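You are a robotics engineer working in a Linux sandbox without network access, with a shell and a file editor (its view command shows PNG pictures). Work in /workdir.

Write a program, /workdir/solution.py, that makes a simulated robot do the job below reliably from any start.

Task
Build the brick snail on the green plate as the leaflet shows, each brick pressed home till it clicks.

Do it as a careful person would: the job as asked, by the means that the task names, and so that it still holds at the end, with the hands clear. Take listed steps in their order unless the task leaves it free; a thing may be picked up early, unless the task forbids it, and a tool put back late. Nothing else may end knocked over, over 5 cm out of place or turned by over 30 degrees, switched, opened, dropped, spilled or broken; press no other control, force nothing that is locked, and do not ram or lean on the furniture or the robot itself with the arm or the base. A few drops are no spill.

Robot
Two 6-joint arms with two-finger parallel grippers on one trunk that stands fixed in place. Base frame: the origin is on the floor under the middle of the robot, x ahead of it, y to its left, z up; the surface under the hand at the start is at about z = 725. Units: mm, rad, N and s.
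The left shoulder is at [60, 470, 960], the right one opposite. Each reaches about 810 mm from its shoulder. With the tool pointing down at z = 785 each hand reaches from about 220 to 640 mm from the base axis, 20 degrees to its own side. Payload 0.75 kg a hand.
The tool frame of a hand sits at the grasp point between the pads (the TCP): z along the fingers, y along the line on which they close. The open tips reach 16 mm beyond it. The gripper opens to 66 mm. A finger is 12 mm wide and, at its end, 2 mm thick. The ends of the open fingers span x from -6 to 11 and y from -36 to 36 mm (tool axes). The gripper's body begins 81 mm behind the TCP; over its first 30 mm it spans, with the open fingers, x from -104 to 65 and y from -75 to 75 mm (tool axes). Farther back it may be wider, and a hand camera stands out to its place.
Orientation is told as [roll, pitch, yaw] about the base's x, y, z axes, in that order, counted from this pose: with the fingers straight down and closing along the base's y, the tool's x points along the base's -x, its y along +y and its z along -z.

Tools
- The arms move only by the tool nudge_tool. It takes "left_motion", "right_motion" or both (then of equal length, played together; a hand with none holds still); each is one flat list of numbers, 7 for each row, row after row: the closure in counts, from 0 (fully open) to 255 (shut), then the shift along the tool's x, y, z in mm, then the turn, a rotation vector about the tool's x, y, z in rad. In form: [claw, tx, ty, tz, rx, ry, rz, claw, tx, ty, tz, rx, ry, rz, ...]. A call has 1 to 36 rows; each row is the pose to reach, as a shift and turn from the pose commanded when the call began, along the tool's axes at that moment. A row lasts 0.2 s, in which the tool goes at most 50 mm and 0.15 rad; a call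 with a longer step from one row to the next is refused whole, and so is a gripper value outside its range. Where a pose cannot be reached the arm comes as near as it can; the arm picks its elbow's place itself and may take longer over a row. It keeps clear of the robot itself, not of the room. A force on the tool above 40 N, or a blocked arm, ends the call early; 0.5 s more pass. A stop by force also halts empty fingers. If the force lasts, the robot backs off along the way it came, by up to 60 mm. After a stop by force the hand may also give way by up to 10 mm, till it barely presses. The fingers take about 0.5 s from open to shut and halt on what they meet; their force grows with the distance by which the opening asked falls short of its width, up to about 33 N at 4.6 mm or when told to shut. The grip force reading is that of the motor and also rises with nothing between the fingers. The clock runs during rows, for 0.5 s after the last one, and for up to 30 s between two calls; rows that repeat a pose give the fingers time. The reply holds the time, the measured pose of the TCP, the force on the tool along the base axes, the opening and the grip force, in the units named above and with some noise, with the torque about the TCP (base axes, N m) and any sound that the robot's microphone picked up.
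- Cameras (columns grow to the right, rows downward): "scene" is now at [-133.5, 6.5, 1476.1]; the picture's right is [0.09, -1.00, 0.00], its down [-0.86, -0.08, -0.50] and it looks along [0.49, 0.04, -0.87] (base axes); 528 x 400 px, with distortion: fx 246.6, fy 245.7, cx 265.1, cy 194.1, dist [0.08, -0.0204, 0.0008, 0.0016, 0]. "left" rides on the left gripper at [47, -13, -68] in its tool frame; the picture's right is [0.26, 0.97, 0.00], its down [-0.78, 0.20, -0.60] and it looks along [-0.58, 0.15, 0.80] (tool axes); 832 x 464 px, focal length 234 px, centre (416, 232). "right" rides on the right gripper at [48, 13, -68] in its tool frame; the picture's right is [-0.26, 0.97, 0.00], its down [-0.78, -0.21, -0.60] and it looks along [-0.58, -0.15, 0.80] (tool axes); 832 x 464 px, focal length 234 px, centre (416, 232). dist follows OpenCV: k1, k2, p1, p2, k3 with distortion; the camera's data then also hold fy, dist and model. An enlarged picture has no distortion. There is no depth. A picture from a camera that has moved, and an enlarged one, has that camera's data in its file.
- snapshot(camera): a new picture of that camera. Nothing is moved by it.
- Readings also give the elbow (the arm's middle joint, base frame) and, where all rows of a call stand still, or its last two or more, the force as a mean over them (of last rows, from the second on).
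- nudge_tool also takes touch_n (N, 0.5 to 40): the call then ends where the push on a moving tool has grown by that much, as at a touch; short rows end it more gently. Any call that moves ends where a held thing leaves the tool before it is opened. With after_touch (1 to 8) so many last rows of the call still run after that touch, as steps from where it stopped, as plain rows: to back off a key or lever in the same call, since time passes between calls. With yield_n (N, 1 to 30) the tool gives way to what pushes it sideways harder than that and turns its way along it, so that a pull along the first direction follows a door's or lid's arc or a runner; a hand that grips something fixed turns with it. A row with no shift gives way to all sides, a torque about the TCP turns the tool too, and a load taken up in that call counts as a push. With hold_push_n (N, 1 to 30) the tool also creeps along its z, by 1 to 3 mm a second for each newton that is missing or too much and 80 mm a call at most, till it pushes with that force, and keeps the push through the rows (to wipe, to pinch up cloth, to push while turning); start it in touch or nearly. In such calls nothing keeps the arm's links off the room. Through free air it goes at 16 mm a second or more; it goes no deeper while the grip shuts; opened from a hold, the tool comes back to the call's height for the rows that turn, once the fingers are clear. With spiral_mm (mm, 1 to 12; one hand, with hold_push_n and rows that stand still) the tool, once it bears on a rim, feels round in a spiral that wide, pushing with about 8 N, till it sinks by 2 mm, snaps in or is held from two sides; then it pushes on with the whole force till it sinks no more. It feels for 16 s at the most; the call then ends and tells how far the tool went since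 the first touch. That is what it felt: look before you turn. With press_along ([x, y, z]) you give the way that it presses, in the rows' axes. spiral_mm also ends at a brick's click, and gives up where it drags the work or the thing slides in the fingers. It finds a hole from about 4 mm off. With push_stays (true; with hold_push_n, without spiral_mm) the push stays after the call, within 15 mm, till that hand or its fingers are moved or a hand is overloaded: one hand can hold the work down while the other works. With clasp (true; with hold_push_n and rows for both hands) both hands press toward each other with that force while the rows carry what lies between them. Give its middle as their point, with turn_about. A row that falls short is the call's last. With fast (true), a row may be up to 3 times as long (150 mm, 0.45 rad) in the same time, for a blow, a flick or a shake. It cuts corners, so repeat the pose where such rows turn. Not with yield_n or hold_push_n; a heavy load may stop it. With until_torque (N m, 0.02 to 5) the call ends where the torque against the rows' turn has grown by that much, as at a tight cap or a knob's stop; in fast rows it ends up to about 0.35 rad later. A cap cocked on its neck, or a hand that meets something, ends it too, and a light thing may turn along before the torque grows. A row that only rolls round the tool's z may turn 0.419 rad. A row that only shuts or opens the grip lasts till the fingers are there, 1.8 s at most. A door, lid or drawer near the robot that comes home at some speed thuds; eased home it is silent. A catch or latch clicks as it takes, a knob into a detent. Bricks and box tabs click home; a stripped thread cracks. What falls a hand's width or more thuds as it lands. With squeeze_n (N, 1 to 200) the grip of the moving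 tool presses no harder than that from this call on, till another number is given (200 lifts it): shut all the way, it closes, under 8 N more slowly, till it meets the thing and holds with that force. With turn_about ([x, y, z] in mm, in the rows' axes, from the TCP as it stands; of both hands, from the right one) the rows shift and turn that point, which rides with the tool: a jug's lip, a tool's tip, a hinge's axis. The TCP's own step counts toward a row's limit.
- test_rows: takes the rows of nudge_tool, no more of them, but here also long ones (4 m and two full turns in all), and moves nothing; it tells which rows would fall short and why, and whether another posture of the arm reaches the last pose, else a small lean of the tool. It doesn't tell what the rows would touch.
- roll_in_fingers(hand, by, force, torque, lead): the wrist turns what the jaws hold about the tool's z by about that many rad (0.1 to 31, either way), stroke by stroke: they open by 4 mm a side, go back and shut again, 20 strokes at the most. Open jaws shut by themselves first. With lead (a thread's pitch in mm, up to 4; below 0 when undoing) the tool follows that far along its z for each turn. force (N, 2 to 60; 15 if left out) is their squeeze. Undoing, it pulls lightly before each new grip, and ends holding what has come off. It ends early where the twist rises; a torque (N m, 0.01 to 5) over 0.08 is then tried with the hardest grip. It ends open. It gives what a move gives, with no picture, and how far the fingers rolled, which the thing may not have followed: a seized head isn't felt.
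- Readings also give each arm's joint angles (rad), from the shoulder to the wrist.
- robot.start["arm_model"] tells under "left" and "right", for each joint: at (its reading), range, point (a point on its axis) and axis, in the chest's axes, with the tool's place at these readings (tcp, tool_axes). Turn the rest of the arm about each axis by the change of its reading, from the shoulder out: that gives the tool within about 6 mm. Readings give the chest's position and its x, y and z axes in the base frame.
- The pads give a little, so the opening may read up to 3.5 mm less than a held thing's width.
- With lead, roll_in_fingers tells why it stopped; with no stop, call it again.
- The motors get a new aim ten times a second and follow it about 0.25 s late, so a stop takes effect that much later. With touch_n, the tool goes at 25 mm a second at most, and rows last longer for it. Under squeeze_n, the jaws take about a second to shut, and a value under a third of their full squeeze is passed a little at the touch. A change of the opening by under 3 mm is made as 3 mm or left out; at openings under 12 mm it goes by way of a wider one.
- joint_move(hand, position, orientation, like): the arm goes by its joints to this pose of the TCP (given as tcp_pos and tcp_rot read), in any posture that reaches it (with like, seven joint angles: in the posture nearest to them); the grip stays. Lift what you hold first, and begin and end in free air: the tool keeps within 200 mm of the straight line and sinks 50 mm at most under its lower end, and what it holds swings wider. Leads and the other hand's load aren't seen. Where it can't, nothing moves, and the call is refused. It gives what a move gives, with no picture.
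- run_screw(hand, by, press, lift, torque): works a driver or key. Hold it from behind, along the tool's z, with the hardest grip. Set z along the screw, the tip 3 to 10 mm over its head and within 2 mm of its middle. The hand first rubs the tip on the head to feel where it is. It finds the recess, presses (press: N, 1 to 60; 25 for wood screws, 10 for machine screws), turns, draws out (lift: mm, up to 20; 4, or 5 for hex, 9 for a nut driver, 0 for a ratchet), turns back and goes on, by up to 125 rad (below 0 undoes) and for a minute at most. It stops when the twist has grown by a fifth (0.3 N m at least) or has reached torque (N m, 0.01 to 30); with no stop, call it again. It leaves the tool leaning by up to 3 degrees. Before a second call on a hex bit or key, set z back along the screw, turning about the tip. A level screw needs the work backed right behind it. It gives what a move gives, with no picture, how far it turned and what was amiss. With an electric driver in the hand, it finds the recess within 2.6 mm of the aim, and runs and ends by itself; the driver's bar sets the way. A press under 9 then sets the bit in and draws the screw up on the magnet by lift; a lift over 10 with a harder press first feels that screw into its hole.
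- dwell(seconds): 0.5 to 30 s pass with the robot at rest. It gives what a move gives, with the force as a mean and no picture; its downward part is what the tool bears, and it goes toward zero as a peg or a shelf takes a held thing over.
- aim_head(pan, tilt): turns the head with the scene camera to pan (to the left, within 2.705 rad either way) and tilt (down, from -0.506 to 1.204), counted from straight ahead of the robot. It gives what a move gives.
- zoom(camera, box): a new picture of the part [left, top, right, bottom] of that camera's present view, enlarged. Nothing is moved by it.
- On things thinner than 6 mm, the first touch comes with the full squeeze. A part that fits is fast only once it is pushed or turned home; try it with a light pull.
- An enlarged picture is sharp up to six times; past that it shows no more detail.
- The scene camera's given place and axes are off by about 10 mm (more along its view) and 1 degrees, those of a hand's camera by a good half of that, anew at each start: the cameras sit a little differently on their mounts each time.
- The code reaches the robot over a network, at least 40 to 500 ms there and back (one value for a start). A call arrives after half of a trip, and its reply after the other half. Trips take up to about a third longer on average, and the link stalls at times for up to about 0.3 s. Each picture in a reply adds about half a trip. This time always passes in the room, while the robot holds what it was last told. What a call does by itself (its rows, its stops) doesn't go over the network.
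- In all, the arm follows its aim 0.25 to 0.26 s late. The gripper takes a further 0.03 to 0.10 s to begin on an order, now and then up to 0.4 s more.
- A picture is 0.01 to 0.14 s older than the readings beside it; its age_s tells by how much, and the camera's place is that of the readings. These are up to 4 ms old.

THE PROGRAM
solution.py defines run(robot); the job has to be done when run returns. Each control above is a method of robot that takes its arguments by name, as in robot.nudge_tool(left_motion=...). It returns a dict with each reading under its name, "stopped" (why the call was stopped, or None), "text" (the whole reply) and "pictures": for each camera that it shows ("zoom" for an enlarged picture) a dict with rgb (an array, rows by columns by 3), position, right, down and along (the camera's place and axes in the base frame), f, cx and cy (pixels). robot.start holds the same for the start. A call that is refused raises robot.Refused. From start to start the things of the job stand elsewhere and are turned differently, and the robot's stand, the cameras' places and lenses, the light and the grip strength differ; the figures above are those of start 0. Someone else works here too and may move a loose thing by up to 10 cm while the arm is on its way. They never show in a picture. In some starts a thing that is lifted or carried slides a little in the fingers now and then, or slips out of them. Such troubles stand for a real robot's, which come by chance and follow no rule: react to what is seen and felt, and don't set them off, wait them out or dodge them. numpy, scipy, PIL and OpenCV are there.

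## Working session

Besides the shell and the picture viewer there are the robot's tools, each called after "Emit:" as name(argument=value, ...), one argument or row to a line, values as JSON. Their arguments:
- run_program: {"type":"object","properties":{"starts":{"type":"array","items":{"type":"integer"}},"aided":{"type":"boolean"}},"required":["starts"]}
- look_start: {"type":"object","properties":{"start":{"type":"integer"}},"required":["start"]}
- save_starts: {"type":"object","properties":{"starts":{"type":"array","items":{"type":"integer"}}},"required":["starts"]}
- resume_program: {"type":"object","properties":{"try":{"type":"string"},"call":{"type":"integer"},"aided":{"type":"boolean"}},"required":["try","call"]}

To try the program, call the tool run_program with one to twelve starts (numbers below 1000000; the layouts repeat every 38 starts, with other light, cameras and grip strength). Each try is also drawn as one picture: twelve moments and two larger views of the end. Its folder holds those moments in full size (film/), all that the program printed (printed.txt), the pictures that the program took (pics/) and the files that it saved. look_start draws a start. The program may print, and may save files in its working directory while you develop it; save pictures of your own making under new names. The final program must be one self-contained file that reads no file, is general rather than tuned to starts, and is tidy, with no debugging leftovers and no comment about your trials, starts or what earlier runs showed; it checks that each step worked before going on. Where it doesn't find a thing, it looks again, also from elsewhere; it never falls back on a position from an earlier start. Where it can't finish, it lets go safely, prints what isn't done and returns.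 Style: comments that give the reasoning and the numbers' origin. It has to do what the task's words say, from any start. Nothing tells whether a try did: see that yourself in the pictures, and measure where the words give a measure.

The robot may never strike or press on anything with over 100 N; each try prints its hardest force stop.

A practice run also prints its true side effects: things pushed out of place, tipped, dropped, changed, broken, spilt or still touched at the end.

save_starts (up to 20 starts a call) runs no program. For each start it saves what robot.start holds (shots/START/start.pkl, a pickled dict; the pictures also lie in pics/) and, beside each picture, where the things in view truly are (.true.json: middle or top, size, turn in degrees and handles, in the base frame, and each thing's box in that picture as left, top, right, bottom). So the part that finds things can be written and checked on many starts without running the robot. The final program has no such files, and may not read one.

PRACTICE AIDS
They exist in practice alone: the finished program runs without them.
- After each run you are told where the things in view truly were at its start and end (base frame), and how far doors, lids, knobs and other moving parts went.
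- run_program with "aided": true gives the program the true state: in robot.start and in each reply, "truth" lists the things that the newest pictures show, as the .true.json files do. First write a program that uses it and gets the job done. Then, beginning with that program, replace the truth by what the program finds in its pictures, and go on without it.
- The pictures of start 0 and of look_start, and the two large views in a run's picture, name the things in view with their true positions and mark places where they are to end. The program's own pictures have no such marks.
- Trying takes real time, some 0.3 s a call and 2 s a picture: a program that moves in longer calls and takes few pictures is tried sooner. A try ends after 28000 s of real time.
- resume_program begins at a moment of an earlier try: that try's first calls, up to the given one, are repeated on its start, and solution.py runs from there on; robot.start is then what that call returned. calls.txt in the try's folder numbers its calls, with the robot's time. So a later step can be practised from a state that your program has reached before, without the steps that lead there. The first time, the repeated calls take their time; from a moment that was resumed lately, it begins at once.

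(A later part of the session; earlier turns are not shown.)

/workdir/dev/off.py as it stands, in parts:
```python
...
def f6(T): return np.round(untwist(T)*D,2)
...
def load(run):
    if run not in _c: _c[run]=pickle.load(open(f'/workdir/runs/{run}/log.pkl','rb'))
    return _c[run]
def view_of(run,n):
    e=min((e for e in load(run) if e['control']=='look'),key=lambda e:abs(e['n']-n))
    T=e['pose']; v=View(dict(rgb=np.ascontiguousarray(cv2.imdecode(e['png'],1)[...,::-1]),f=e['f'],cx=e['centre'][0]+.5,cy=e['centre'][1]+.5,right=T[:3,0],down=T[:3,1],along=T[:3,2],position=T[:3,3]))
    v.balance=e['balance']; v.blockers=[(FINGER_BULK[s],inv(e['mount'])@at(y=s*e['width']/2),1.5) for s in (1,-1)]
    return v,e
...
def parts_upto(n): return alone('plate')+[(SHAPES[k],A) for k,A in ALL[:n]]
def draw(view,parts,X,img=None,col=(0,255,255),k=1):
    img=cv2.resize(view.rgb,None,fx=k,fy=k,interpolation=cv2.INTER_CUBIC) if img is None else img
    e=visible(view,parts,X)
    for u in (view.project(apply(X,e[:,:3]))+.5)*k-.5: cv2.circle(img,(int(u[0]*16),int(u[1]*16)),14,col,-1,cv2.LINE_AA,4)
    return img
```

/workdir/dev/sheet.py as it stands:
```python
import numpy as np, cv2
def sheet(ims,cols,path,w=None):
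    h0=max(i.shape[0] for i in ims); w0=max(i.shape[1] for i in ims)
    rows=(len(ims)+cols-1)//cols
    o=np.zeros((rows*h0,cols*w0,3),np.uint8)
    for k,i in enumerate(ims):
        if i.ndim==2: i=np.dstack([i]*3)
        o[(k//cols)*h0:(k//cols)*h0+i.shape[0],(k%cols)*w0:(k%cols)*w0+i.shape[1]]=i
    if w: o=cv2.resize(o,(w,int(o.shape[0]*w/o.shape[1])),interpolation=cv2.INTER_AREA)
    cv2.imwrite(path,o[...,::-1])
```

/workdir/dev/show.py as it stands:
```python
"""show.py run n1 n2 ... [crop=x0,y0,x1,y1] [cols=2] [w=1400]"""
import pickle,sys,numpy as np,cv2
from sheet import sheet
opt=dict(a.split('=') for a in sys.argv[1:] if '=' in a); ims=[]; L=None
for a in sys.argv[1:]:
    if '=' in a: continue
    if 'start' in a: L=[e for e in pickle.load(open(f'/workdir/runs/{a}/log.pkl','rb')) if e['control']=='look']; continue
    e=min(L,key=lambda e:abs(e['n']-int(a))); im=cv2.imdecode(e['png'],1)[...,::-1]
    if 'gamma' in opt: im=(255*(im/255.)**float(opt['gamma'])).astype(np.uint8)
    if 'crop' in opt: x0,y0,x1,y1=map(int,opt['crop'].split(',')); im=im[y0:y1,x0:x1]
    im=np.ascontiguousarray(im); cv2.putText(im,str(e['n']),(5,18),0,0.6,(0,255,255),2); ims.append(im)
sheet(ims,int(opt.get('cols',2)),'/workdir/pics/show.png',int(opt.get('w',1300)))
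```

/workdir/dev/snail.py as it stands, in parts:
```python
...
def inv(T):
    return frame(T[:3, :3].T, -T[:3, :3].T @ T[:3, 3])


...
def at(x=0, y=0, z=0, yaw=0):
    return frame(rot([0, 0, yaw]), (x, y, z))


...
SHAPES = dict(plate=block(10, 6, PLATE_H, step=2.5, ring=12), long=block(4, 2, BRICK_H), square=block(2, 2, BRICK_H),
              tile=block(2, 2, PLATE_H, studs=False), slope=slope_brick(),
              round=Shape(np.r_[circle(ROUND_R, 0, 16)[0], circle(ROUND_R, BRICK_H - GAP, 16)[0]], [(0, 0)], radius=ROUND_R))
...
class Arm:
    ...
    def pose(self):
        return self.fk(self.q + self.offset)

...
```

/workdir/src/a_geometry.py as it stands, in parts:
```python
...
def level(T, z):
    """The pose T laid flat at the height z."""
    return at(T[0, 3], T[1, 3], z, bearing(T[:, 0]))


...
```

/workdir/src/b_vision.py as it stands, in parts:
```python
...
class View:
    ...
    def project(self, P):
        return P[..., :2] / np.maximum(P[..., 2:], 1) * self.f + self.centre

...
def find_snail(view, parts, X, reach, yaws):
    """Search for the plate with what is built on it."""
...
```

```bash
cd /workdir && for s in 1 5 12; do echo "== $s"; grep -E "PLAN|LANDED|click|CLICK|CALIB|inspect|Trouble|brick|yellow [a-z]+:|red [a-z]+:|orange [a-z]+:|black [a-z]+:|TEXT" runs/012_start$s/printed.txt | grep -v "heard: click" | cut -c1-170; done
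```

```text
== 1
[14 41s] CALIB [-26.95   1.98   0.  ] [(array([-1.6,  0. ,  2.2, -0.2, -0. ,  0.5]), array([-0.2, -0.3,  0.4, -0.8, -3.6,  5.8])), (array([ 2.2,  1.5,  5.9, -0.2, -0.1,  
[20 50s] PLAN long yellow right cost 0.0 at [ 312. -247.  726.] lean [ 0. -0.] yaw 91 spot None real 105
[48 104s]   LANDED False
[63 121s]   LANDED True
[72 134s]   inspect 0.81 0.65 [-0.05  0.02  0.56 -0.33 -0.1   0.02]
yellow long: clicked
[74 142s] PLAN long yellow left cost 0.0 at [422. 364. 726.] lean [ 0. -0.] yaw -45 spot None real 229
[103 182s]   LANDED True
[111 194s]   inspect 0.82 0.74 [ 0.1  -0.07  0.07  0.04 -0.16  0.05]
yellow long: clicked
[111 194s] PLAN long red left cost 3.8 at [325. 373. 725.] lean [ -5. -11.] yaw -23 spot None real 304
red long: the hand's camera doesn't find the plate
[139 238s] PLAN long red left cost 3.9 at [514. 163. 725.] lean [ -5. -11.] yaw -23 spot None real 376
[172 301s]   LANDED True
[181 314s]   inspect 0.77 0.69 [ 0.15  0.04  0.27 -0.   -0.54  0.08]
red long: clicked
[182 320s] PLAN slope orange right cost 0.0 at [ 368. -298.  727.] lean [ 0. -0.] yaw -92 spot None real 493
[210 363s]   LANDED False
[229 385s]   LANDED False
[247 408s]   LANDED True
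[257 422s]   inspect 0.81 0.64 [ 0.06  0.15  0.3  -0.55 -0.13  0.  ]
orange slope: clicked
[258 427s] PLAN slope orange left cost 5.8 at [493. 279. 727.] lean [ 0. -0.] yaw -42 spot None real 690
[288 472s]   LANDED True
[296 483s]   inspect 0.83 0.66 [-0.02  0.04  0.32 -0.15  1.04  0.03]
orange slope: clicked
[298 493s] PLAN tile red right cost 0.0 at [ 373. -231.  728.] lean [ 0. -0.] yaw -1 spot None real 813
red tile: the hand's camera doesn't find the plate
[329 545s] PLAN tile red right cost 0.0 at [452. -99. 728.] lean [ 0. -0.] yaw 65 spot None real 940
[363 612s]   LANDED True
[369 620s]   inspect 0.62 0.53 [-0.1  -0.07  0.72 -0.31  0.41 -0.01]
red tile: clicked
[369 620s] PLAN square yellow right cost 0.0 at [ 308. -328.  727.] lean [ 0. -0.] yaw -2 spot None real 1099
yellow square: the hand's camera doesn't find the plate
[401 679s] PLAN square yellow right cost 0.0 at [ 321. -120.  727.] lean [ 0. -0.] yaw 63 spot None real 1218
[428 739s]   LANDED True
[436 750s]   inspect 0.73 0.68 [-0.05  0.06  0.69  0.13  0.1  -0.12]
yellow square: clicked
[438 758s] PLAN square yellow left cost 0.0 at [320. 172. 726.] lean [ 0. -0.] yaw 2 spot None real 1367
[465 795s]   LANDED False
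[480 813s]   LANDED True
[486 821s]   inspect 0.78 0.68 [ 0.11 -0.05 -0.08 -0.16  0.06  0.05]
yellow square: clicked
[486 821s] PLAN round black left cost 0.0 at [300. 215. 727.] lean [ 0. -0.] yaw 0 spot None real 1484
[513 868s]   LANDED True
[520 878s]   inspect 0.81 0.70 [ 0.04  0.04 -0.36 -0.02 -0.16  0.  ]
black round: clicked
[521 878s] PLAN round black left cost 0.0 at [263. 348. 727.] lean [ 0. -0.] yaw -0 spot None real 1596
[548 926s]   LANDED True
[554 936s] TEXT ['stopped in row 2 (left hand): the force on the tool passed its limit at 40 N (the readings are from after the stop); the commanded pose is now the measu
[558 940s]   inspect 0.74 0.69 [ 0.02 -0.   -0.22 -0.11  0.02  0.  ]
[573 962s] TEXT ['heard: pop', 'stopped in row 2 (left hand): the force on the tool passed its limit at 44 N (the readings are from after the stop); the commanded pose is
[576 965s]   inspect 0.70 0.69 [0.09 0.01 0.29 0.1  0.12 0.  ]
[588 983s]   inspect 0.74 0.67 [ 0.09 -0.03  0.22  0.56  0.67 -0.  ]
black round: clicked
== 5
[14 31s] CALIB [ 17.05 -20.47   0.  ] [(array([-4.8, -2.2, -1.2, -0. ,  0. , -0. ]), array([-1.1, -0.3, -0. ,  1.1,  4.2, -1.3])), (array([-2.9,  5.4,  1.1, -0.2, -0. , -
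[21 37s] PLAN long yellow right cost 5.2 at [ 290. -214.  728.] lean [-12.   2.] yaw 79 spot None real 86
[49 73s]   LANDED True
[58 82s]   inspect 0.82 0.76 [-0.01 -0.02  0.55 -0.16  0.04  0.07]
yellow long: clicked
[60 89s] PLAN long yellow left cost 5.9 at [388. 282. 726.] lean [-12.  -1.] yaw -87 spot None real 149
[64 94s] PLAN long yellow left cost 5.9 at [377. 274. 732.] lean [-12.  -1.] yaw -87 spot None real 157
[97 122s]   LANDED True
[104 128s]   inspect 0.74 0.68 [ 0.06 -0.07  0.07 -0.12  0.   -0.12]
yellow long: clicked
[104 128s] PLAN long red left cost 11.1 at [314. 401. 726.] lean [ 18. -16.] yaw 49 spot None real 215
[134 156s]   LANDED True
[142 164s]   inspect 0.74 0.76 [-0.03 -0.04  0.08 -0.71 -0.11 -0.04]
red long: clicked
[143 169s] PLAN slope orange right cost 5.7 at [ 337. -279.  728.] lean [-12.   3.] yaw 75 spot None real 274
[174 197s]   LANDED True
[181 203s]   inspect 0.67 0.69 [0.04 0.02 1.04 0.18 0.72 0.07]
orange slope: clicked
[183 211s] PLAN slope orange left cost 8.8 at [537. 192. 727.] lean [-23.   5.] yaw -103 spot None real 338
[212 238s]   LANDED True
[219 245s]   inspect 0.75 0.74 [ 0.04  0.03  0.25 -0.26  0.55  0.14]
orange slope: clicked
[220 250s] PLAN tile red right cost 5.0 at [ 356. -213.  729.] lean [-12.   3.] yaw 77 spot None real 402
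[250 278s]   LANDED True
[257 285s]   inspect 0.68 0.68 [-0.06 -0.01  0.79 -0.12 -0.97 -0.03]
red tile: clicked
[258 285s] PLAN square yellow right cost 0.1 at [ 270. -294.  728.] lean [ 0. -0.] yaw 76 spot None real 472
[286 314s]   LANDED False
[305 326s]   LANDED False
[320 336s]   LANDED True
[326 342s]   inspect 0.79 0.73 [ 0.03  0.04  0.38 -0.21 -0.08 -0.04]
yellow square: clicked
[328 350s] PLAN square yellow left cost 8.1 at [383. 200. 727.] lean [  1. -12.] yaw 4 spot None real 590
[359 377s]   LANDED True
[366 384s]   inspect 0.76 0.67 [ 0.12  0.05  0.03 -0.28  0.45  0.2 ]
yellow square: clicked
[366 384s] PLAN round black left cost 4.5 at [416. 380. 727.] lean [  0. -12.] yaw 0 spot None real 660
[400 424s]   LANDED False
[415 435s]   LANDED True
[421 440s]   inspect 0.79 0.72 [ 0.11  0.06 -0.01 -0.14  0.16  0.  ]
black round: clicked
[421 440s] PLAN round black left cost 5.8 at [339. 246. 727.] lean [  0. -12.] yaw 0 spot None real 775
[450 475s]   LANDED True
[456 481s] TEXT ['stopped in row 2 (left hand): the force on the tool passed its limit at 45 N (the readings are from after the stop); the commanded pose is now the measu
[460 484s]   inspect 0.76 0.73 [ 0.01  0.   -0.18 -0.46 -0.15  0.  ]
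[474 498s] TEXT ['heard: pop', 'stopped in row 2 (left hand): the force on the tool passed its limit at 54 N (the readings are from after the stop); the commanded pose is
[477 501s]   inspect 0.75 0.65 [ 0.15  0.03 -0.06 -0.29  0.66  0.  ]
[493 516s]   inspect 0.78 0.72 [-0.    0.01 -0.14 -0.35 -0.02 -0.  ]
black round: clicked
== 12
[14 32s] CALIB [-20.61 -25.84   0.  ] [(array([-5. , -0.5,  2.3, -0.2, -0. ,  0.1]), array([-0.5,  0.2,  0.1,  0.6, -1. ,  0.4])), (array([-2.3,  0.2, -2.6, -0. , -0. ,  
[20 39s] PLAN long yellow right cost 0.3 at [ 314. -346.  729.] lean [ 0. -0.] yaw 93 spot None real 80
[52 87s]   LANDED True
[63 100s]   inspect 0.86 0.78 [-0.05 -0.    0.42  0.07 -0.14 -0.01]
yellow long: clicked
[65 107s] PLAN long yellow left cost 7.9 at [357. 267. 725.] lean [ 0. -0.] yaw -40 spot [290. -45. 725.   0.   0.   0.] real 172
[90 146s] PLAN long yellow right cost 0.0 at [296. -44. 725.] lean [ 0. -0.] yaw 0 spot None real 217
[119 181s]   LANDED True
[129 193s]   inspect 0.82 0.84 [-0.02  0.05  0.41 -0.64  0.01 -0.08]
yellow long: clicked
[131 200s] PLAN long red left cost 7.9 at [459. 256. 725.] lean [ 0. -0.] yaw -3 spot [290. -45. 725.   0.   0.   0.] real 293
[157 239s] PLAN long red right cost 0.0 at [293. -43. 725.] lean [ 0. -0.] yaw 0 spot None real 339
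[186 275s]   LANDED True
[195 286s]   inspect 0.77 0.74 [ 0.05 -0.03  0.3   0.03  0.02  0.07]
red long: clicked
[195 286s] PLAN slope orange right cost 0.1 at [ 375. -397.  728.] lean [ 0. -0.] yaw -90 spot None real 420
[224 326s]   LANDED False
[239 340s]   LANDED True
[241 343s] TEXT ['heard: pop']
[245 348s]   inspect 0.80 0.74 [ 0.06  0.11  0.11 -0.52 -0.05  0.04]
orange slope: clicked
[246 353s] PLAN slope orange left cost 9.7 at [468.  57. 727.] lean [ 0. -0.] yaw 36 spot [275. -30. 725.   0.   0.   0.] real 531
[269 385s] PLAN slope orange right cost 0.0 at [281. -29. 725.] lean [ 0. -0.] yaw 0 spot None real 573
[297 420s]   LANDED False
[313 435s]   LANDED False
[329 449s]   LANDED False
[344 464s]   LANDED True
[350 471s]   inspect 0.73 0.72 [-0.04  0.07  0.7  -0.24  0.14  0.05]
orange slope: clicked
[350 471s] PLAN tile red right cost 0.0 at [ 376. -329.  728.] lean [ 0. -0.] yaw 2 spot None real 755
[378 509s]   LANDED False
[400 529s]   LANDED False
[419 548s]   LANDED False
[437 565s]   LANDED True
[445 575s]   inspect 0.80 0.72 [-0.06 -0.11  0.73  0.14  1.36 -0.12]
red tile: clicked
[445 575s] PLAN square yellow right cost 0.0 at [ 314. -429.  728.] lean [ 0. -0.] yaw 1 spot None real 1039
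[479 620s]   LANDED True
[486 629s]   inspect 0.80 0.77 [-0.    0.09  0.25 -0.13  0.01 -0.13]
yellow square: clicked
[488 636s] PLAN square yellow left cost 7.0 at [396.  82. 726.] lean [ 0. -0.] yaw 5 spot [275. -30. 725.   0.   0.   0.] real 1153
[512 669s] PLAN square yellow right cost 0.0 at [280. -30. 725.] lean [ 0. -0.] yaw -0 spot None real 1204
[544 709s]   LANDED False
[559 723s]   LANDED True
[566 731s]   inspect 0.76 0.76 [-0.06  0.13  0.2  -0.24 -0.02 -0.11]
yellow square: clicked
[569 739s] PLAN round black left cost 7.2 at [278. 120. 727.] lean [ 0. -0.] yaw 0 spot [275. -15. 725.   0.   0.   0.] real 1352
[593 774s] PLAN round black right cost 0.2 at [278. -14. 725.] lean [ 0. -0.] yaw 1 spot None real 1396
[622 809s]   LANDED False
[637 824s]   LANDED True
[644 833s]   inspect 0.77 0.73 [ 0.05  0.04  0.01 -0.23  0.12  0.  ]
black round: clicked
[646 838s] PLAN round black left cost 7.0 at [293. 263. 727.] lean [ 0. -0.] yaw 0 spot [275. -15. 725.   0.   0.   0.] real 1506
[670 872s] PLAN round black right cost 0.0 at [278. -12. 725.] lean [ 0. -0.] yaw 0 spot None real 1559
[701 910s]   LANDED True
[707 917s]   inspect 0.75 0.71 [ 0.03  0.07  0.17 -0.89 -0.5   0.  ]
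black round: clicked
```

```bash
cd /workdir/dev && python3 show.py 012_start0 9 10 012_start3 9 10 012_start8 9 10 cols=2 && for s in 0 3 8; do head -c 900 ../runs/012_start$s/printed.txt; echo; done
```

```text
[7 7s] SURVEY [175.3 589.7 725.    0.    0.    2. ] [('loy', 266, 311, 725, 0.77), ('loy', 234, -298, 727, 0.47), ('sqy', 337, 119, 725, 0.76), ('sqy', 244, -378, 727, 0.7), ('lor', 353, 302, 726, 0.75), ('tir', 293, -272, 728, 0.91), ('slo', 405, 122, 727, 0.82), ('slo', 300, -339, 727, 0.76), ('rob', 419, 207, 727, 0.65), ('rob', 384, 211, 727, 0.64)]
Traceback (most recent call last):
  File "/workdir/dev/harness.py", line 70, in run
    try: S.run(robot)
         ~~~~~^^^^^^^
  File "/workdir/dev/snail.py", line 1317, in run
    builder.build()
    ~~~~~~~~~~~~~^^
  File "/workdir/dev/snail.py", line 1297, in build
    self.calibrate()
    ~~~~~~~~~~~~~~^^
  File "/workdir/dev/harness.py", line 13, in new
    r=old(self,*a,**k)
  File "/workdir/dev/snail.py", line 906, in calibrate
    self.find_snail_again(arm, arm.look())
    ~~~~~~~~~~~~~~~~~~~~~^^^^^^^^^^^^^^^^^
  File "/workdir/
[7 7s] SURVEY [380.   31.7 725.    0.    0.  153.8] [('loy', 414, 334, 727, 0.78), ('loy', 293, -178, 725, 0.76), ('sqy', 366, 236, 727, 0.82), ('sqy', 292, -258, 727, 0.76), ('lor', 309, 443, 728, 0.81), ('tir', 353, -159, 728, 0.89), ('slo', 434, 230, 728, 0.79), ('slo', 351, -226, 727, 0.76), ('slo', 354, -582, 728, 0.48), ('rob', 472, 308, 727, 0.75), ('rob', 335, 332, 727, 0.73)]
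Traceback (most recent call last):
  File "/workdir/dev/harness.py", line 70, in run
    try: S.run(robot)
         ~~~~~^^^^^^^
  File "/workdir/dev/snail.py", line 1317, in run
    builder.build()
    ~~~~~~~~~~~~~^^
  File "/workdir/dev/snail.py", line 1297, in build
    self.calibrate()
    ~~~~~~~~~~~~~~^^
  File "/workdir/dev/harness.py", line 13, in new
    r=old(self,*a,**k)
  File "/workdir/dev/snail.py", line 906, in calibrate
    self.find_snail_again(arm, arm.look())
    ~~~~~~~~~~~~~~~~~~~~~^^^
[7 7s] SURVEY [ 416.5 -125.8  725.     0.     0.    84.5] [('loy', 492, 156, 727, 0.78), ('loy', 347, -343, 725, 0.73), ('sqy', 346, -422, 726, 0.74), ('sqy', 401, 85, 726, 0.8), ('lor', 413, 281, 725, 0.76), ('tir', 407, -323, 727, 0.91), ('slo', 405, -391, 727, 0.76), ('slo', 560, 80, 727, 0.71), ('rob', 324, 279, 727, 0.66), ('rob', 282, 229, 727, 0.66), ('rob', 180, -524, 728, 0.48)]
Traceback (most recent call last):
  File "/workdir/dev/harness.py", line 70, in run
    try: S.run(robot)
         ~~~~~^^^^^^^
  File "/workdir/dev/snail.py", line 1317, in run
    builder.build()
    ~~~~~~~~~~~~~^^
  File "/workdir/dev/snail.py", line 1297, in build
    self.calibrate()
    ~~~~~~~~~~~~~~^^
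  File "/workdir/dev/harness.py", line 13, in new
    r=old(self,*a,**k)
  File "/workdir/dev/snail.py", line 906, in calibrate
    self.find_snail_again(arm, arm.look())
    ~~~~~~~~~~~~~~~~~~~~~
```

View /workdir/pics/show.png

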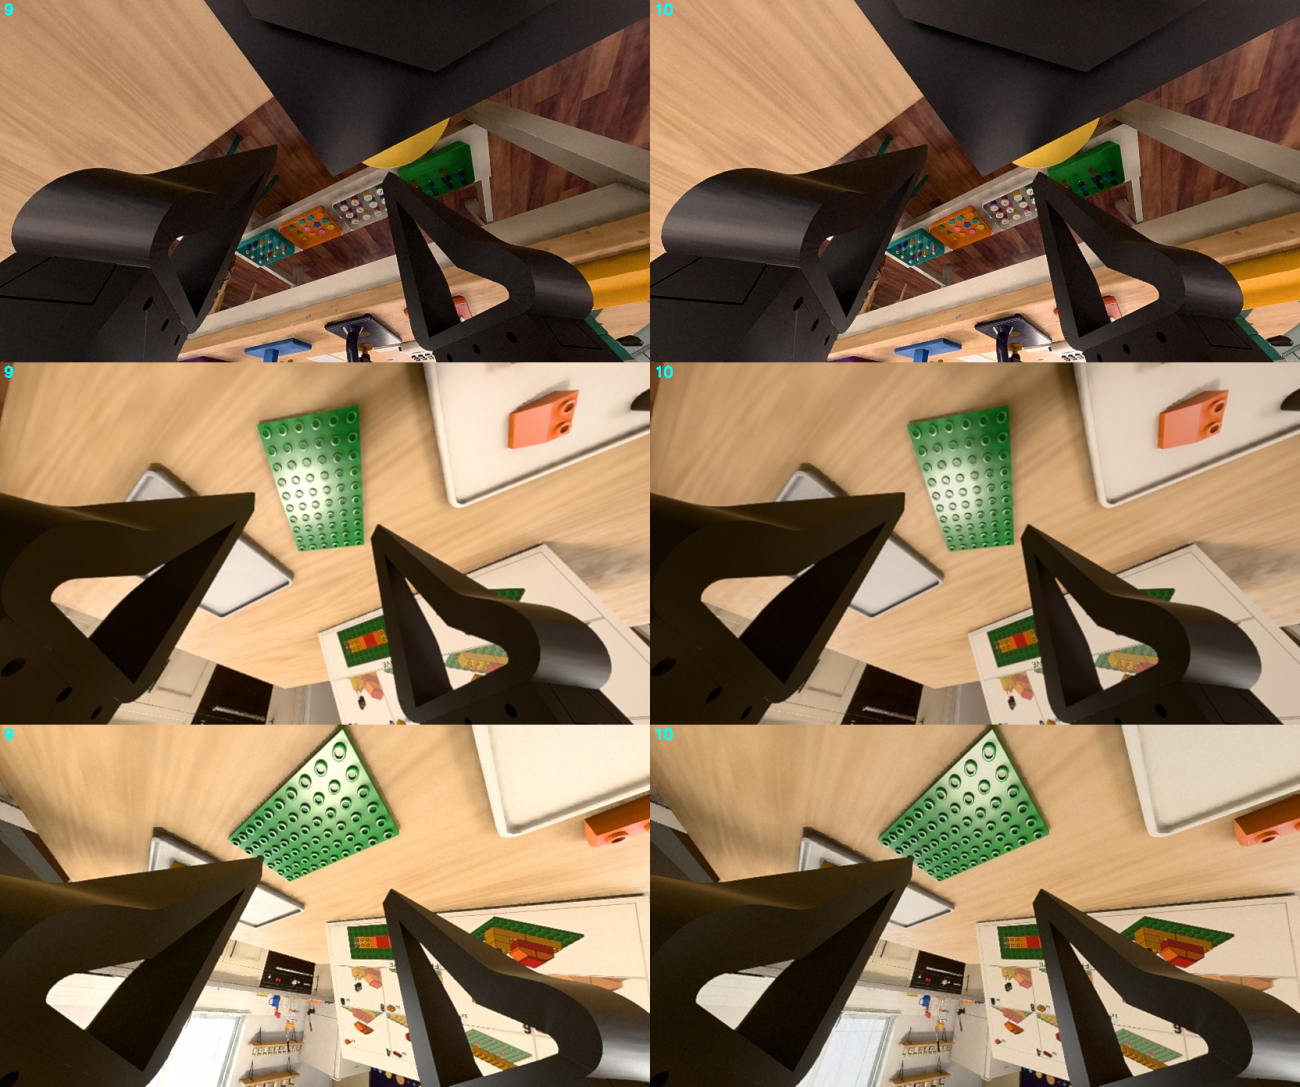

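```bash
cd /workdir && awk -F'[][ ]' '$2>=538 && $2<=590' runs/012_start1/printed.txt | cut -c1-200; echo; awk -F'[][ ]' '$2>=444 && $2<=494' runs/012_start5/printed.txt | cut -c1-200
```

```text
[539 915s]   sight 0.76 0.71 REL [ 1.14  3.89 14.36 -0.33  0.78 -0.  ] F 2.9 plate [321.7 -28.6 726.   -0.8  -0.7 153.9] H [-0.4  0.  28.1]
[541 917s]   sight 0.72 0.71 REL [ 0.53  2.44 10.45 -0.47  0.67 -0.  ] F 2.5 plate [321.6 -28.7 726.2  -0.7  -0.7 153.9] H [-0.3 -0.  28. ]
[543 920s]   sight 0.67 0.71 REL [-0.02  0.98  7.53 -0.58  0.61 -0.  ] F 3.2 plate [321.3 -28.7 726.2  -0.7  -0.7 153.9] H [-0.3  0.1 28.1]
[545 922s]   sight 0.67 0.70 REL [ 0.45  0.06  5.05 -0.75  0.61  0.  ] F 2.5 plate [321.4 -28.5 726.1  -0.7  -0.7 153.9] H [-0.2 -0.  28.1]
[547 926s] TEXT ['heard: click']
[547 926s]      push 9 [ 1.37 -1.18 -0.42 -0.9   0.29  0.  ] 5.8 14.4
[548 926s]   sight 0.64 0.71 REL [ 0.08 -0.17 -0.23 -0.84  0.27  0.  ] F 5.8 plate [320.7 -27.7 726.2  -0.8  -0.7 153.7] H [-0.2 -0.  28.1]
[548 926s]   LANDED True
[549 928s]      push 20 [ 0.15 -0.93 -0.38 -1.04  0.23  0.  ] 20.0 14.4
[550 930s]      push 26 [ 0.55 -1.48 -2.19 -1.04  0.23  0.  ] 21.3 14.7
[551 931s]      push 31 [ 1.09 -2.78 -6.57 -1.42 -0.07  0.  ] 31.2 14.4
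[552 933s]      push 35 [ 1.   -2.83 -6.57 -1.41 -0.08  0.  ] 37.1 14.4
[553 934s]      push 38 [ 1.14 -2.75 -6.58 -1.31 -0.2   0.  ] 34.7 14.4
[554 936s] TEXT ['stopped in row 2 (left hand): the force on the tool passed its limit at 40 N (the readings are from after the stop); the commanded pose is now the measured one']
[554 936s]      push 45 [ 1.33 -2.15 -6.87 -1.2  -0.21  0.  ] 2.0 14.4
[558 940s]   inspect 0.74 0.69 [ 0.02 -0.   -0.22 -0.11  0.02  0.  ]
[568 955s]      push 20 [267.53 -14.34 829.32] 22.3 0.0
[569 956s]      push 26 [267.53 -14.26 829.35] 28.6 0.0
[570 958s]      push 31 [267.63 -14.35 829.35] 28.8 0.0
[571 959s]      push 35 [267.63 -14.26 829.45] 37.6 0.0
[572 960s]      push 38 [267.52 -14.26 829.45] 28.1 0.0
[573 962s] TEXT ['heard: pop', 'stopped in row 2 (left hand): the force on the tool passed its limit at 44 N (the readings are from after the stop); the commanded pose is now the measured one']
[573 962s]      push 45 [268.54 -14.84 829.77] 1.5 0.0
[576 965s]   inspect 0.70 0.69 [0.09 0.01 0.29 0.1  0.12 0.  ]
[584 978s] TEXT ['heard: click']
[584 978s]      push 20 [265.56  -7.94 829.51] 10.9 0.0
[585 980s]      push 3 [265.56  -8.03 829.51] 4.4 0.0
[588 983s]   inspect 0.74 0.67 [ 0.09 -0.03  0.22  0.56  0.67 -0.  ]
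[589 988s] END real 1765

[445 471s]   sight 0.79 0.74 REL [-0.18  0.95  5.32 -0.5  -0.22 -0.  ] F 2.4 plate [432.8 -37.2 725.   -0.2   0.1 167.7] H [ 1.4  0.1 23.4]
[447 473s]   sight 0.73 0.74 REL [ 0.09  0.27  2.49 -0.5  -0.66 -0.  ] F 4.3 plate [432.6 -37.1 724.7  -0.2   0.1 167.5] H [ 1.6 -0.1 23.2]
[449 475s] TEXT ['heard: click']
[449 475s]      push 10 [ 0.58 -0.14  0.19 -0.16 -0.43 -0.  ] 11.2 14.3
[450 475s]   sight 0.79 0.74 REL [-0.01  0.5  -0.29 -0.15 -0.43 -0.  ] F 11.2 plate [432.2 -36.5 725.   -0.2   0.1 167.4] H [ 1.4  0.1 23.4]
[450 475s]   LANDED True
[451 476s]      push 20 [ 0.51  0.18 -0.37 -0.33 -0.61 -0.  ] 13.2 14.3
[452 477s]      push 26 [ 0.42 -0.06 -0.78 -0.57 -0.61 -0.  ] 23.4 14.3
[453 478s]      push 31 [ 0.58 -0.27 -2.41 -0.69 -0.38 -0.  ] 33.3 14.6
[454 479s]      push 35 [ 1.6  -2.28 -5.19 -1.09 -0.5  -0.  ] 28.0 14.6
[455 480s]      push 38 [ 2.55 -3.38 -6.47 -1.26 -0.67 -0.  ] 34.1 14.6
[456 481s] TEXT ['stopped in row 2 (left hand): the force on the tool passed its limit at 45 N (the readings are from after the stop); the commanded pose is now the measured one']
[456 481s]      push 45 [ 2.31 -4.08 -6.19 -1.55 -0.5  -0.  ] 5.1 14.6
[460 484s]   inspect 0.76 0.73 [ 0.01  0.   -0.18 -0.46 -0.15  0.  ]
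[469 493s]      push 20 [380.31 -26.93 828.61] 20.6 0.0
[470 494s]      push 26 [380.32 -27.02 828.49] 25.9 0.0
[471 495s]      push 31 [380.22 -27.02 828.5 ] 25.1 0.0
[472 496s]      push 35 [380.14 -27.1  828.39] 38.0 0.0
[473 497s]      push 38 [379.95 -27.09 828.38] 33.2 0.0
[474 498s] TEXT ['heard: pop', 'stopped in row 2 (left hand): the force on the tool passed its limit at 54 N (the readings are from after the stop); the commanded pose is now the measured one']
[474 498s]      push 45 [381.44 -26.67 829.06] 0.3 0.0
[477 501s]   inspect 0.75 0.65 [ 0.15  0.03 -0.06 -0.29  0.66  0.  ]
[486 510s]      push 20 [379.21 -30.67 829.45] 18.0 0.0
[487 511s]      push 26 [379.21 -30.57 829.23] 30.3 0.0
[488 512s] TEXT ['heard: click']
[488 512s]      push 31 [379.29 -29.46 828.87] 21.8 0.0
[489 513s]      push 3 [379.48 -29.37 829.07] 9.5 0.0
[490 514s]      push 3 [379.69 -29.87 830.46] 0.8 0.0
[493 516s]   inspect 0.78 0.72 [-0.    0.01 -0.14 -0.35 -0.02 -0.  ]
[494 520s] END real 983
```

```bash
cd /workdir && grep -B6 "doesn't find the plate" runs/012_start1/printed.txt | cut -c1-220; awk -F'[][ ]' '$2>=230 && $2<=246' runs/012_start12/printed.txt | cut -c1-200
```

```text
[111 194s]   inspect 0.82 0.74 [ 0.1  -0.07  0.07  0.04 -0.16  0.05]
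yellow long: clicked
[111 194s] PLAN long red left cost 3.8 at [325. 373. 725.] lean [ -5. -11.] yaw -23 spot None real 304
[113 198s]   spy 0.84 [-0.1 -6.   1.2  0.   0.  -1.2]
[116 202s]   spy 0.83 [ 0.7  0.7  0.4  0.   0.  -0.1]
[122 211s]   fetched True 30.4 0.88 [ 0.1 -0.   0.8 -0.3  0.4  0.2]
red long: the hand's camera doesn't find the plate
--
[296 483s]   inspect 0.83 0.66 [-0.02  0.04  0.32 -0.15  1.04  0.03]
orange slope: clicked
[298 493s] PLAN tile red right cost 0.0 at [ 373. -231.  728.] lean [ 0. -0.] yaw -1 spot None real 813
[300 496s]   spy 0.70 [-10.6  -5.3   1.3   0.    0.   -0.9]
[303 500s]   spy 0.89 [-0.1  0.4  0.5  0.   0.  -0.4]
[309 508s]   fetched True 30.7 0.93 [ 0.4 -0.1 -0.3 -0.   0.1  0.1]
red tile: the hand's camera doesn't find the plate
--
[369 620s]   inspect 0.62 0.53 [-0.1  -0.07  0.72 -0.31  0.41 -0.01]
red tile: clicked
[369 620s] PLAN square yellow right cost 0.0 at [ 308. -328.  727.] lean [ 0. -0.] yaw -2 spot None real 1099
[372 629s]   spy 0.56 [-19.   -0.4   2.7   0.    0.   -2.1]
[375 633s]   spy 0.80 [0.1 0.9 0.1 0.  0.  0.2]
[381 642s]   fetched True 30.4 0.82 [ 0.5 -0.1 -0.2 -0.2  0.6  0.5]
yellow square: the hand's camera doesn't find the plate
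[230 332s]   sight 0.74 0.79 REL [ 2.45 -3.26 13.84 -0.57 -0.19  0.4 ] F 1.8 plate [ 458.6 -107.5  725.7    0.5    0.5  144.6] H [ 0.2 -0.  24.5]
[232 334s]   sight 0.75 0.79 REL [ 1.29 -2.46 10.14 -0.6  -0.14  0.41] F 1.4 plate [ 458.9 -107.6  725.4    0.4    0.5  144.6] H [ 0.2 -0.  24.5]
[234 336s]   sight 0.78 0.78 REL [-0.27 -0.41  7.91 -0.45 -0.29  0.45] F 2.3 plate [ 458.9 -107.5  725.4    0.5    0.5  144.6] H [ 0.2  0.  24.6]
[236 338s]   sight 0.77 0.78 REL [-0.21 -0.23  5.27 -0.42 -0.19  0.4 ] F 2.8 plate [ 458.7 -107.3  725.5    0.5    0.5  144.6] H [ 0.2  0.1 24.6]
[238 340s]      push 7 [ 0.16  1.15  2.58 -0.18 -0.26  0.46] 6.9 30.4
[239 340s]   sight 0.77 0.78 REL [ 0.17  0.25  2.76 -0.21 -0.16  0.16] F 6.9 plate [ 459.3 -106.6  725.6    0.5    0.5  144.9] H [ 0.2  0.1 24.6]
[239 340s]   LANDED True
[240 342s] TEXT ['heard: click']
[240 342s]      push 20 [ 0.16  0.06 -0.25 -0.1  -0.05  0.23] 18.3 30.4
[241 343s] TEXT ['heard: pop']
[241 343s]      push 3 [-0.16 -0.49 -0.15 -0.33  0.    0.17] 1.8 30.4
[245 348s]   inspect 0.80 0.74 [ 0.06  0.11  0.11 -0.52 -0.05  0.04]
[246 353s] PLAN slope orange left cost 9.7 at [468.  57. 727.] lean [ 0. -0.] yaw 36 spot [275. -30. 725.   0.   0.   0.] real 531
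```

```bash
cd /workdir && for s in 1 5 12; do echo "== $s"; grep -E "heard|clicked" runs/012_start$s/printed.txt | cut -c1-70 | tr '\n' ';' | sed 's/TEXT//g; s/clicked;/\n/g'; done; for s in 1 5 12; do grep -A1 "heard: click" runs/012_start$s/printed.txt | grep push | awk '{printf "%s/%s ", $4, $(NF-1)}'; echo; done
```

```text
== 1
[66 127s]  ['heard: click'];yellow long: 
[105 186s]  ['heard: click'];yellow long: 
[175 306s]  ['heard: click'];red long: 
[251 414s]  ['heard: click'];orange slope: 
[289 474s]  ['heard: click'];orange slope: 
[364 614s]  ['heard: click'];red tile: 
[430 742s]  ["right hand out of reach, approached as far as the ar;yellow square: 
[481 816s]  ['heard: click'];yellow square: 
[514 871s]  ['heard: click'];black round: 
[547 926s]  ['heard: click'];[573 962s]  ['heard: pop', 'stopped in row 2 (left hand): the forc;[584 978s]  ['heard: click'];black round: 
== 5
[52 76s]  ['heard: click'];yellow long: 
[99 124s]  ['heard: click'];yellow long: 
[136 158s]  ['heard: click'];red long: 
[175 198s]  ['heard: click'];orange slope: 
[213 240s]  ['heard: click'];orange slope: 
[252 281s]  ['heard: click'];red tile: 
[321 337s]  ['heard: click'];yellow square: 
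[361 380s]  ['heard: click'];yellow square: 
[416 436s]  ['heard: click'];black round: 
[449 475s]  ['heard: click'];[474 498s]  ['heard: pop', 'stopped in row 2 (left hand): the forc;[488 512s]  ['heard: click'];black round: 
== 12
[56 93s]  ['heard: click'];yellow long: 
[125 189s]  ['heard: click', 'stopped in row 2 (right hand): the f;yellow long: 
[189 279s]  ['heard: click'];red long: 
[240 342s]  ['heard: click'];[241 343s]  ['heard: pop'];orange slope: 
[345 465s]  ['heard: click'];orange slope: 
[375 507s]  ['heard: click'];[439 568s]  ['heard: click'];red tile: 
[480 622s]  ['heard: click'];yellow square: 
[560 725s]  ['heard: click'];yellow square: 
[638 826s]  ['heard: click'];black round: 
[702 911s]  ['heard: click'];black round: 
31/26.8 26/20.7 31/26.6 35/35.0 20/17.9 20/17.4 26/21.0 20/16.8 20/18.8 9/5.8 20/10.9 
31/28.2 26/18.5 26/26.1 20/16.7 20/15.6 26/31.3 20/16.7 26/19.8 20/21.8 10/11.2 31/21.8 
35/32.7 45/0.1 31/28.2 20/18.3 20/14.3 26/23.2 20/18.0 20/15.6 20/22.3 20/10.7 
```

```bash
cd /workdir/dev && python3 - <<'E'
from off import *
L=load('012_start1')
for lo in (122,309,381):
    print([ (e['n'],round(e['f'])) for e in L if e['control']=='look' and lo<=e['n']<lo+8])
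E
python3 show.py 012_start1 124 311 383 cols=2
```

```text
[(122, 488), (124, 234), (126, 484)]
[(309, 430), (312, 234), (314, 433)]
[(381, 462), (384, 234), (386, 462)]
```

View /workdir/pics/show.png

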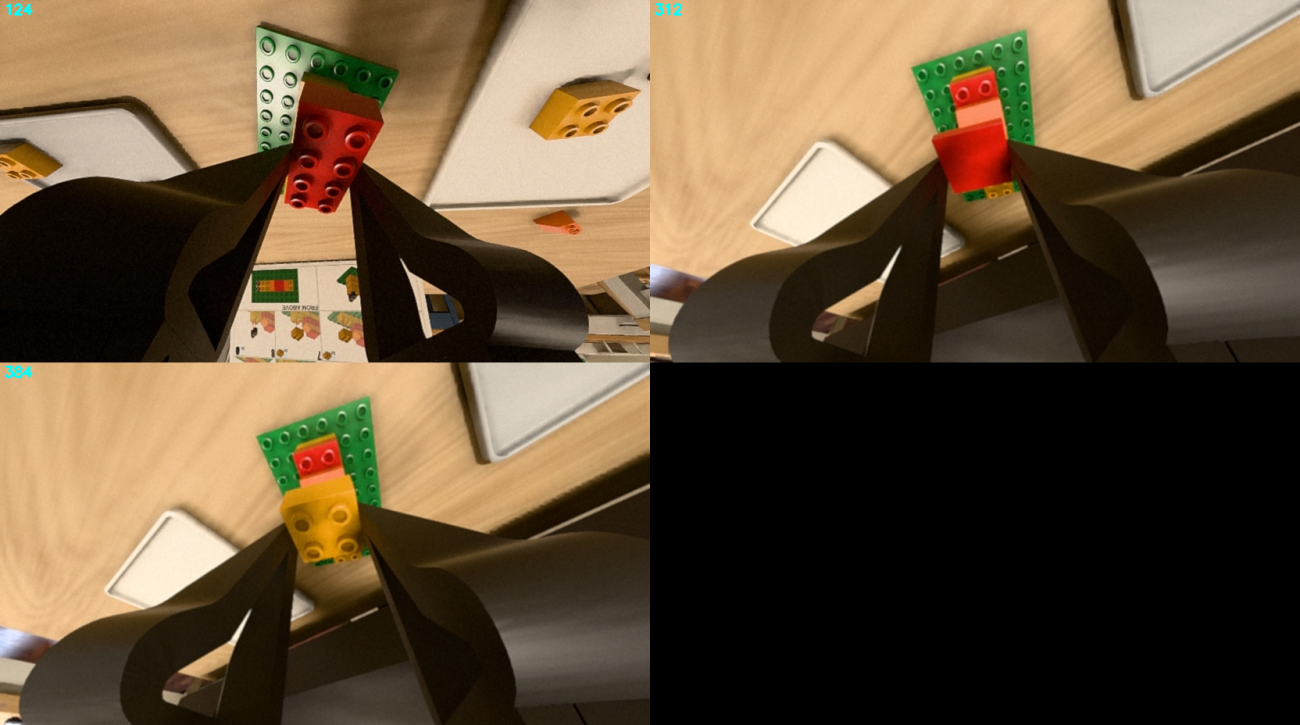

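```bash
cd /workdir/dev && awk -F'[][ ]' '$2>=360 && $2<=440' ../runs/012_start12/printed.txt | cut -c1-150; cat > t20.py <<'E'
from off import *
import time
ims=[]
def plate_before(run,n):
    s=[e for e in load(run) if e['control']=='sight' and e['n']<n]
    return s[-1]['plate']
cases=[('012_start3',10,0,at(380,31.7,725,np.radians(153.8))),('012_start8',10,0,at(416.5,-125.8,725,np.radians(84.5)))]
cases+=[('012_start1',n,k,level(plate_before('012_start1',n),725)) for n,k in ((124,2),(312,5),(384,6))]
for run,n,k,P in cases:
    v,e=view_of(run,n); parts=parts_upto(k)
    if e['load']: v.blockers.append((SHAPES[e['load'][0]],inv(e['mount'])@e['load'][2],2.5))
    t=time.time(); f=find_snail(v,parts,inv(v.pose)@P,40,np.radians([-5,0,5]))
    print(run,n,'%.2f'%f.score,f6(v.pose@f.X),f6(P),'%.1fs'%(time.time()-t))
    c=v.project(f.X[:3,3]).astype(int)*3
    im=draw(v,parts,f.X,k=3); ims.append(im[max(c[1]-330,0):max(c[1]-330,0)+660,c[0]-350:c[0]+350])
sheet(ims,3,'/workdir/pics/show.png',1500)
E
python3 t20.py
```

```text
[361 488s]   fetched True 30.8 0.95 [-0.4 -0.1 -0.4 -0.3  0.   0. ]
[363 493s]   sight 0.80 0.91 REL [-19.71   1.81  43.34   0.36   0.58  -1.04] F -0.5 plate [ 453.4 -104.6  724.9   -0.3    0.1  144.2] H [ 0.7  0.1 16.
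[363 493s]   slant [-0.22  0.39]
[366 498s]   sight 0.86 0.78 REL [-8.37  9.14 21.2   0.42 -0.12 -0.46] F 0.6 plate [ 453.1 -104.3  725.2   -0.3    0.   144.2] H [ 0.7 -0.  17. ]
[368 500s]   sight 0.82 0.74 REL [-2.22  5.67 15.2   0.21  0.04 -0.52] F 0.4 plate [ 453.3 -104.5  725.1   -0.4    0.3  144.2] H [ 0.9 -0.1 16.7]
[370 502s]   sight 0.84 0.74 REL [-1.13  1.1   9.49 -0.04  0.29 -0.64] F 1.0 plate [ 453.4 -104.4  725.1   -0.3    0.2  144.2] H [ 0.9 -0.1 16.6]
[372 504s]   sight 0.86 0.73 REL [-0.81  0.29  8.3  -0.31  0.41 -0.75] F 0.8 plate [ 453.2 -104.2  725.4   -0.2    0.2  144.2] H [ 1.  -0.2 16.6]
[374 505s]   sight 0.84 0.72 REL [-0.41 -1.46  6.18 -1.03  0.79 -0.93] F 1.4 plate [ 453.4 -104.4  725.1   -0.3    0.3  144.2] H [ 1.1 -0.1 16.3]
[375 507s] TEXT ['heard: click']
[376 507s]   sight 0.84 0.74 REL [-0.37 -1.29  5.16 -1.25  0.98 -1.01] F 5.3 plate [ 453.3 -104.3  724.9   -0.3    0.2  144.2] H [ 1.2 -0.1 16.3]
[378 509s]   sight 0.82 0.74 REL [-0.37 -1.26  5.1  -1.43  1.   -1.1 ] F 9.0 plate [ 453.4 -104.2  725.2   -0.3    0.2  144.2] H [ 1.2 -0.1 16.2]
[378 509s]   LANDED False
[379 510s]   slant [-0.22  0.39]
[382 513s]   sight 0.83 0.79 REL [-5.95 10.1  19.58  1.31 -0.93 -0.01] F 1.6 plate [ 453.  -104.2  725.3   -0.3    0.2  144.2] H [ 0.9 -0.1 16.8]
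[385 516s]   sight 0.84 0.78 REL [-5.79 10.93 20.25  1.11 -0.52 -0.24] F 1.5 plate [ 453.2 -104.3  725.2   -0.4    0.   144.2] H [ 0.8 -0.1 16.9]
[388 519s]   sight 0.84 0.77 REL [-5.97 10.81 20.54  1.   -0.06  0.15] F 1.8 plate [ 453.2 -104.4  725.2   -0.3   -0.   144.1] H [ 0.8 -0.1 16.9]
[390 521s]   sight 0.85 0.74 REL [-2.25  3.31 14.74  0.28  0.42  0.19] F 0.3 plate [ 453.2 -104.4  725.1   -0.3    0.2  144.2] H [ 1.  -0.2 16.6]
[392 523s]   sight 0.86 0.73 REL [-0.37  2.22 10.61  0.34  0.44  0.13] F 1.4 plate [ 453.  -104.3  725.3   -0.4    0.2  144.2] H [ 1.  -0.2 16.6]
[394 524s]   sight 0.86 0.74 REL [-0.51  1.15  6.99  0.4   0.45  0.06] F 0.9 plate [ 453.1 -104.3  725.    -0.2    0.2  144.2] H [ 1.  -0.2 16.6]
[396 526s]   sight 0.86 0.74 REL [-0.36 -0.58  5.61  0.12  0.51 -0.  ] F 2.3 plate [ 453.1 -104.2  725.1   -0.2    0.1  144.2] H [ 1.  -0.2 16.6]
[398 528s]   sight 0.84 0.73 REL [-0.42 -1.52  5.84 -0.41  0.71 -0.19] F 1.2 plate [ 453.3 -104.3  725.    -0.2    0.1  144.2] H [ 1.1 -0.1 16.4]
[400 529s]   sight 0.80 0.72 REL [-0.47 -1.4   5.03 -0.6   0.99 -0.17] F 5.7 plate [ 453.4 -104.4  725.1   -0.3    0.1  144.2] H [ 1.2 -0.  16.2]
[400 529s]   LANDED False
[401 531s]   slant [-0.22  0.39]
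[404 534s]   sight 0.84 0.79 REL [-6.61  9.84 20.36  0.91 -0.82 -0.02] F 1.9 plate [ 452.3 -104.4  725.1   -0.3    0.2  144.2] H [ 0.8 -0.1 16.9]
[407 537s]   sight 0.85 0.79 REL [-6.58  9.74 22.11  0.37 -0.32  0.04] F 1.3 plate [ 452.7 -104.2  725.2   -0.3    0.1  144.2] H [ 0.8 -0.1 17. ]
[409 539s]   sight 0.85 0.76 REL [-2.62  3.85 14.54  0.27  0.14  0.11] F 1.5 plate [ 452.5 -104.3  725.2   -0.3    0.2  144.2] H [ 1.  -0.2 16.6]
[411 541s]   sight 0.85 0.73 REL [-0.64  1.66 10.39  0.32  0.12  0.13] F 1.1 plate [ 452.5 -104.5  725.2   -0.3    0.2  144.2] H [ 1.  -0.2 16.6]
[413 543s]   sight 0.86 0.74 REL [-0.36  0.85  7.21  0.23  0.12  0.1 ] F 0.4 plate [ 452.6 -104.2  724.9   -0.3    0.2  144.2] H [ 1.  -0.2 16.6]
[415 544s]   sight 0.86 0.73 REL [-0.12  0.78  5.16  0.38  0.08  0.12] F 1.3 plate [ 452.8 -104.3  725.2   -0.3    0.2  144.2] H [ 1.  -0.2 16.6]
[417 546s]   sight 0.83 0.73 REL [-0.44 -1.28  5.03 -0.06  0.42  0.04] F 1.7 plate [ 452.5 -104.3  725.4   -0.3    0.2  144.2] H [ 1.1 -0.1 16.4]
[419 548s]   sight 0.81 0.73 REL [-0.62 -1.32  5.31 -0.2   0.73  0.04] F 1.5 plate [ 452.4 -104.2  725.3   -0.2    0.2  144.2] H [ 1.3  0.  16.1]
[419 548s]   LANDED False
[420 550s]   slant [-0.22  0.39]
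[423 552s]   sight 0.83 0.79 REL [-5.27  9.31 21.24  0.71 -0.92 -0.11] F 1.1 plate [ 452.5 -104.   725.1   -0.3    0.1  144.2] H [ 0.8 -0.1 16.9]
[426 555s]   sight 0.85 0.78 REL [-6.42 10.66 20.44  0.71 -0.1   0.11] F 1.1 plate [ 452.5 -104.3  725.1   -0.3   -0.   144.2] H [ 0.8 -0.1 16.9]
[428 557s]   sight 0.85 0.75 REL [-2.33  2.97 14.7   0.14  0.34  0.17] F 0.4 plate [ 452.6 -104.1  725.3   -0.2    0.1  144.2] H [ 0.9 -0.2 16.7]
[430 559s]   sight 0.85 0.73 REL [-0.66  2.73 11.02  0.33  0.33  0.15] F 1.3 plate [ 452.6 -104.3  725.3   -0.4    0.2  144.2] H [ 1.  -0.2 16.6]
[432 561s]   sight 0.86 0.75 REL [-0.31  1.14  7.7   0.34  0.33  0.1 ] F 0.8 plate [ 452.6 -104.2  725.1   -0.3    0.2  144.2] H [ 1.  -0.2 16.6]
[434 563s]   sight 0.87 0.75 REL [-0.19  0.35  5.41  0.35  0.33  0.02] F 1.2 plate [ 452.6 -104.1  725.3   -0.3    0.2  144.2] H [ 1.  -0.2 16.6]
[436 565s]      push 8 [-0.67 -0.99  3.37  0.24  0.42 -0.01] 8.0 30.8
[437 565s]   sight 0.81 0.73 REL [-0.14 -0.27  3.48  0.06  0.59 -0.62] F 8.0 plate [ 453.3 -103.8  725.3   -0.2    0.2  144.7] H [ 1.1 -0.2 16.5]
[437 565s]   LANDED True
[438 567s]      push 20 [-0.48  0.13  0.38  0.3   0.62 -0.57] 17.5 30.8
[439 568s] TEXT ['heard: click']
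[439 568s]      push 26 [-0.53  0.22  0.08  0.3   0.62 -0.57] 23.2 30.8
[440 570s]      push 3 [-0.34  0.11  0.18  0.3   0.62 -0.57] 8.0 30.8
012_start3 10 0.52 [408.33  17.21 719.64  -1.78  -0.36 150.88] [380.    31.7  725.     0.     0.   153.81] 0.5s
012_start8 10 0.48 [ 405.23 -135.95  725.19   -2.37   -0.29   83.86] [ 416.5  -125.8   725.      0.      0.     84.51] 0.5s
012_start1 124 0.64 [328.41 -29.4  728.15  -1.79   0.48 155.57] [329.21 -29.33 725.     0.     0.   155.72] 0.5s
012_start1 312 0.53 [323.4  -31.17 724.97  -0.52  -0.15 154.08] [322.6  -22.75 725.     0.     0.   154.  ] 0.8s
012_start1 384 0.50 [323.02 -32.29 722.36  -4.63  -0.68 153.98] [322.84 -30.76 725.     0.     0.   154.07] 0.8s
```

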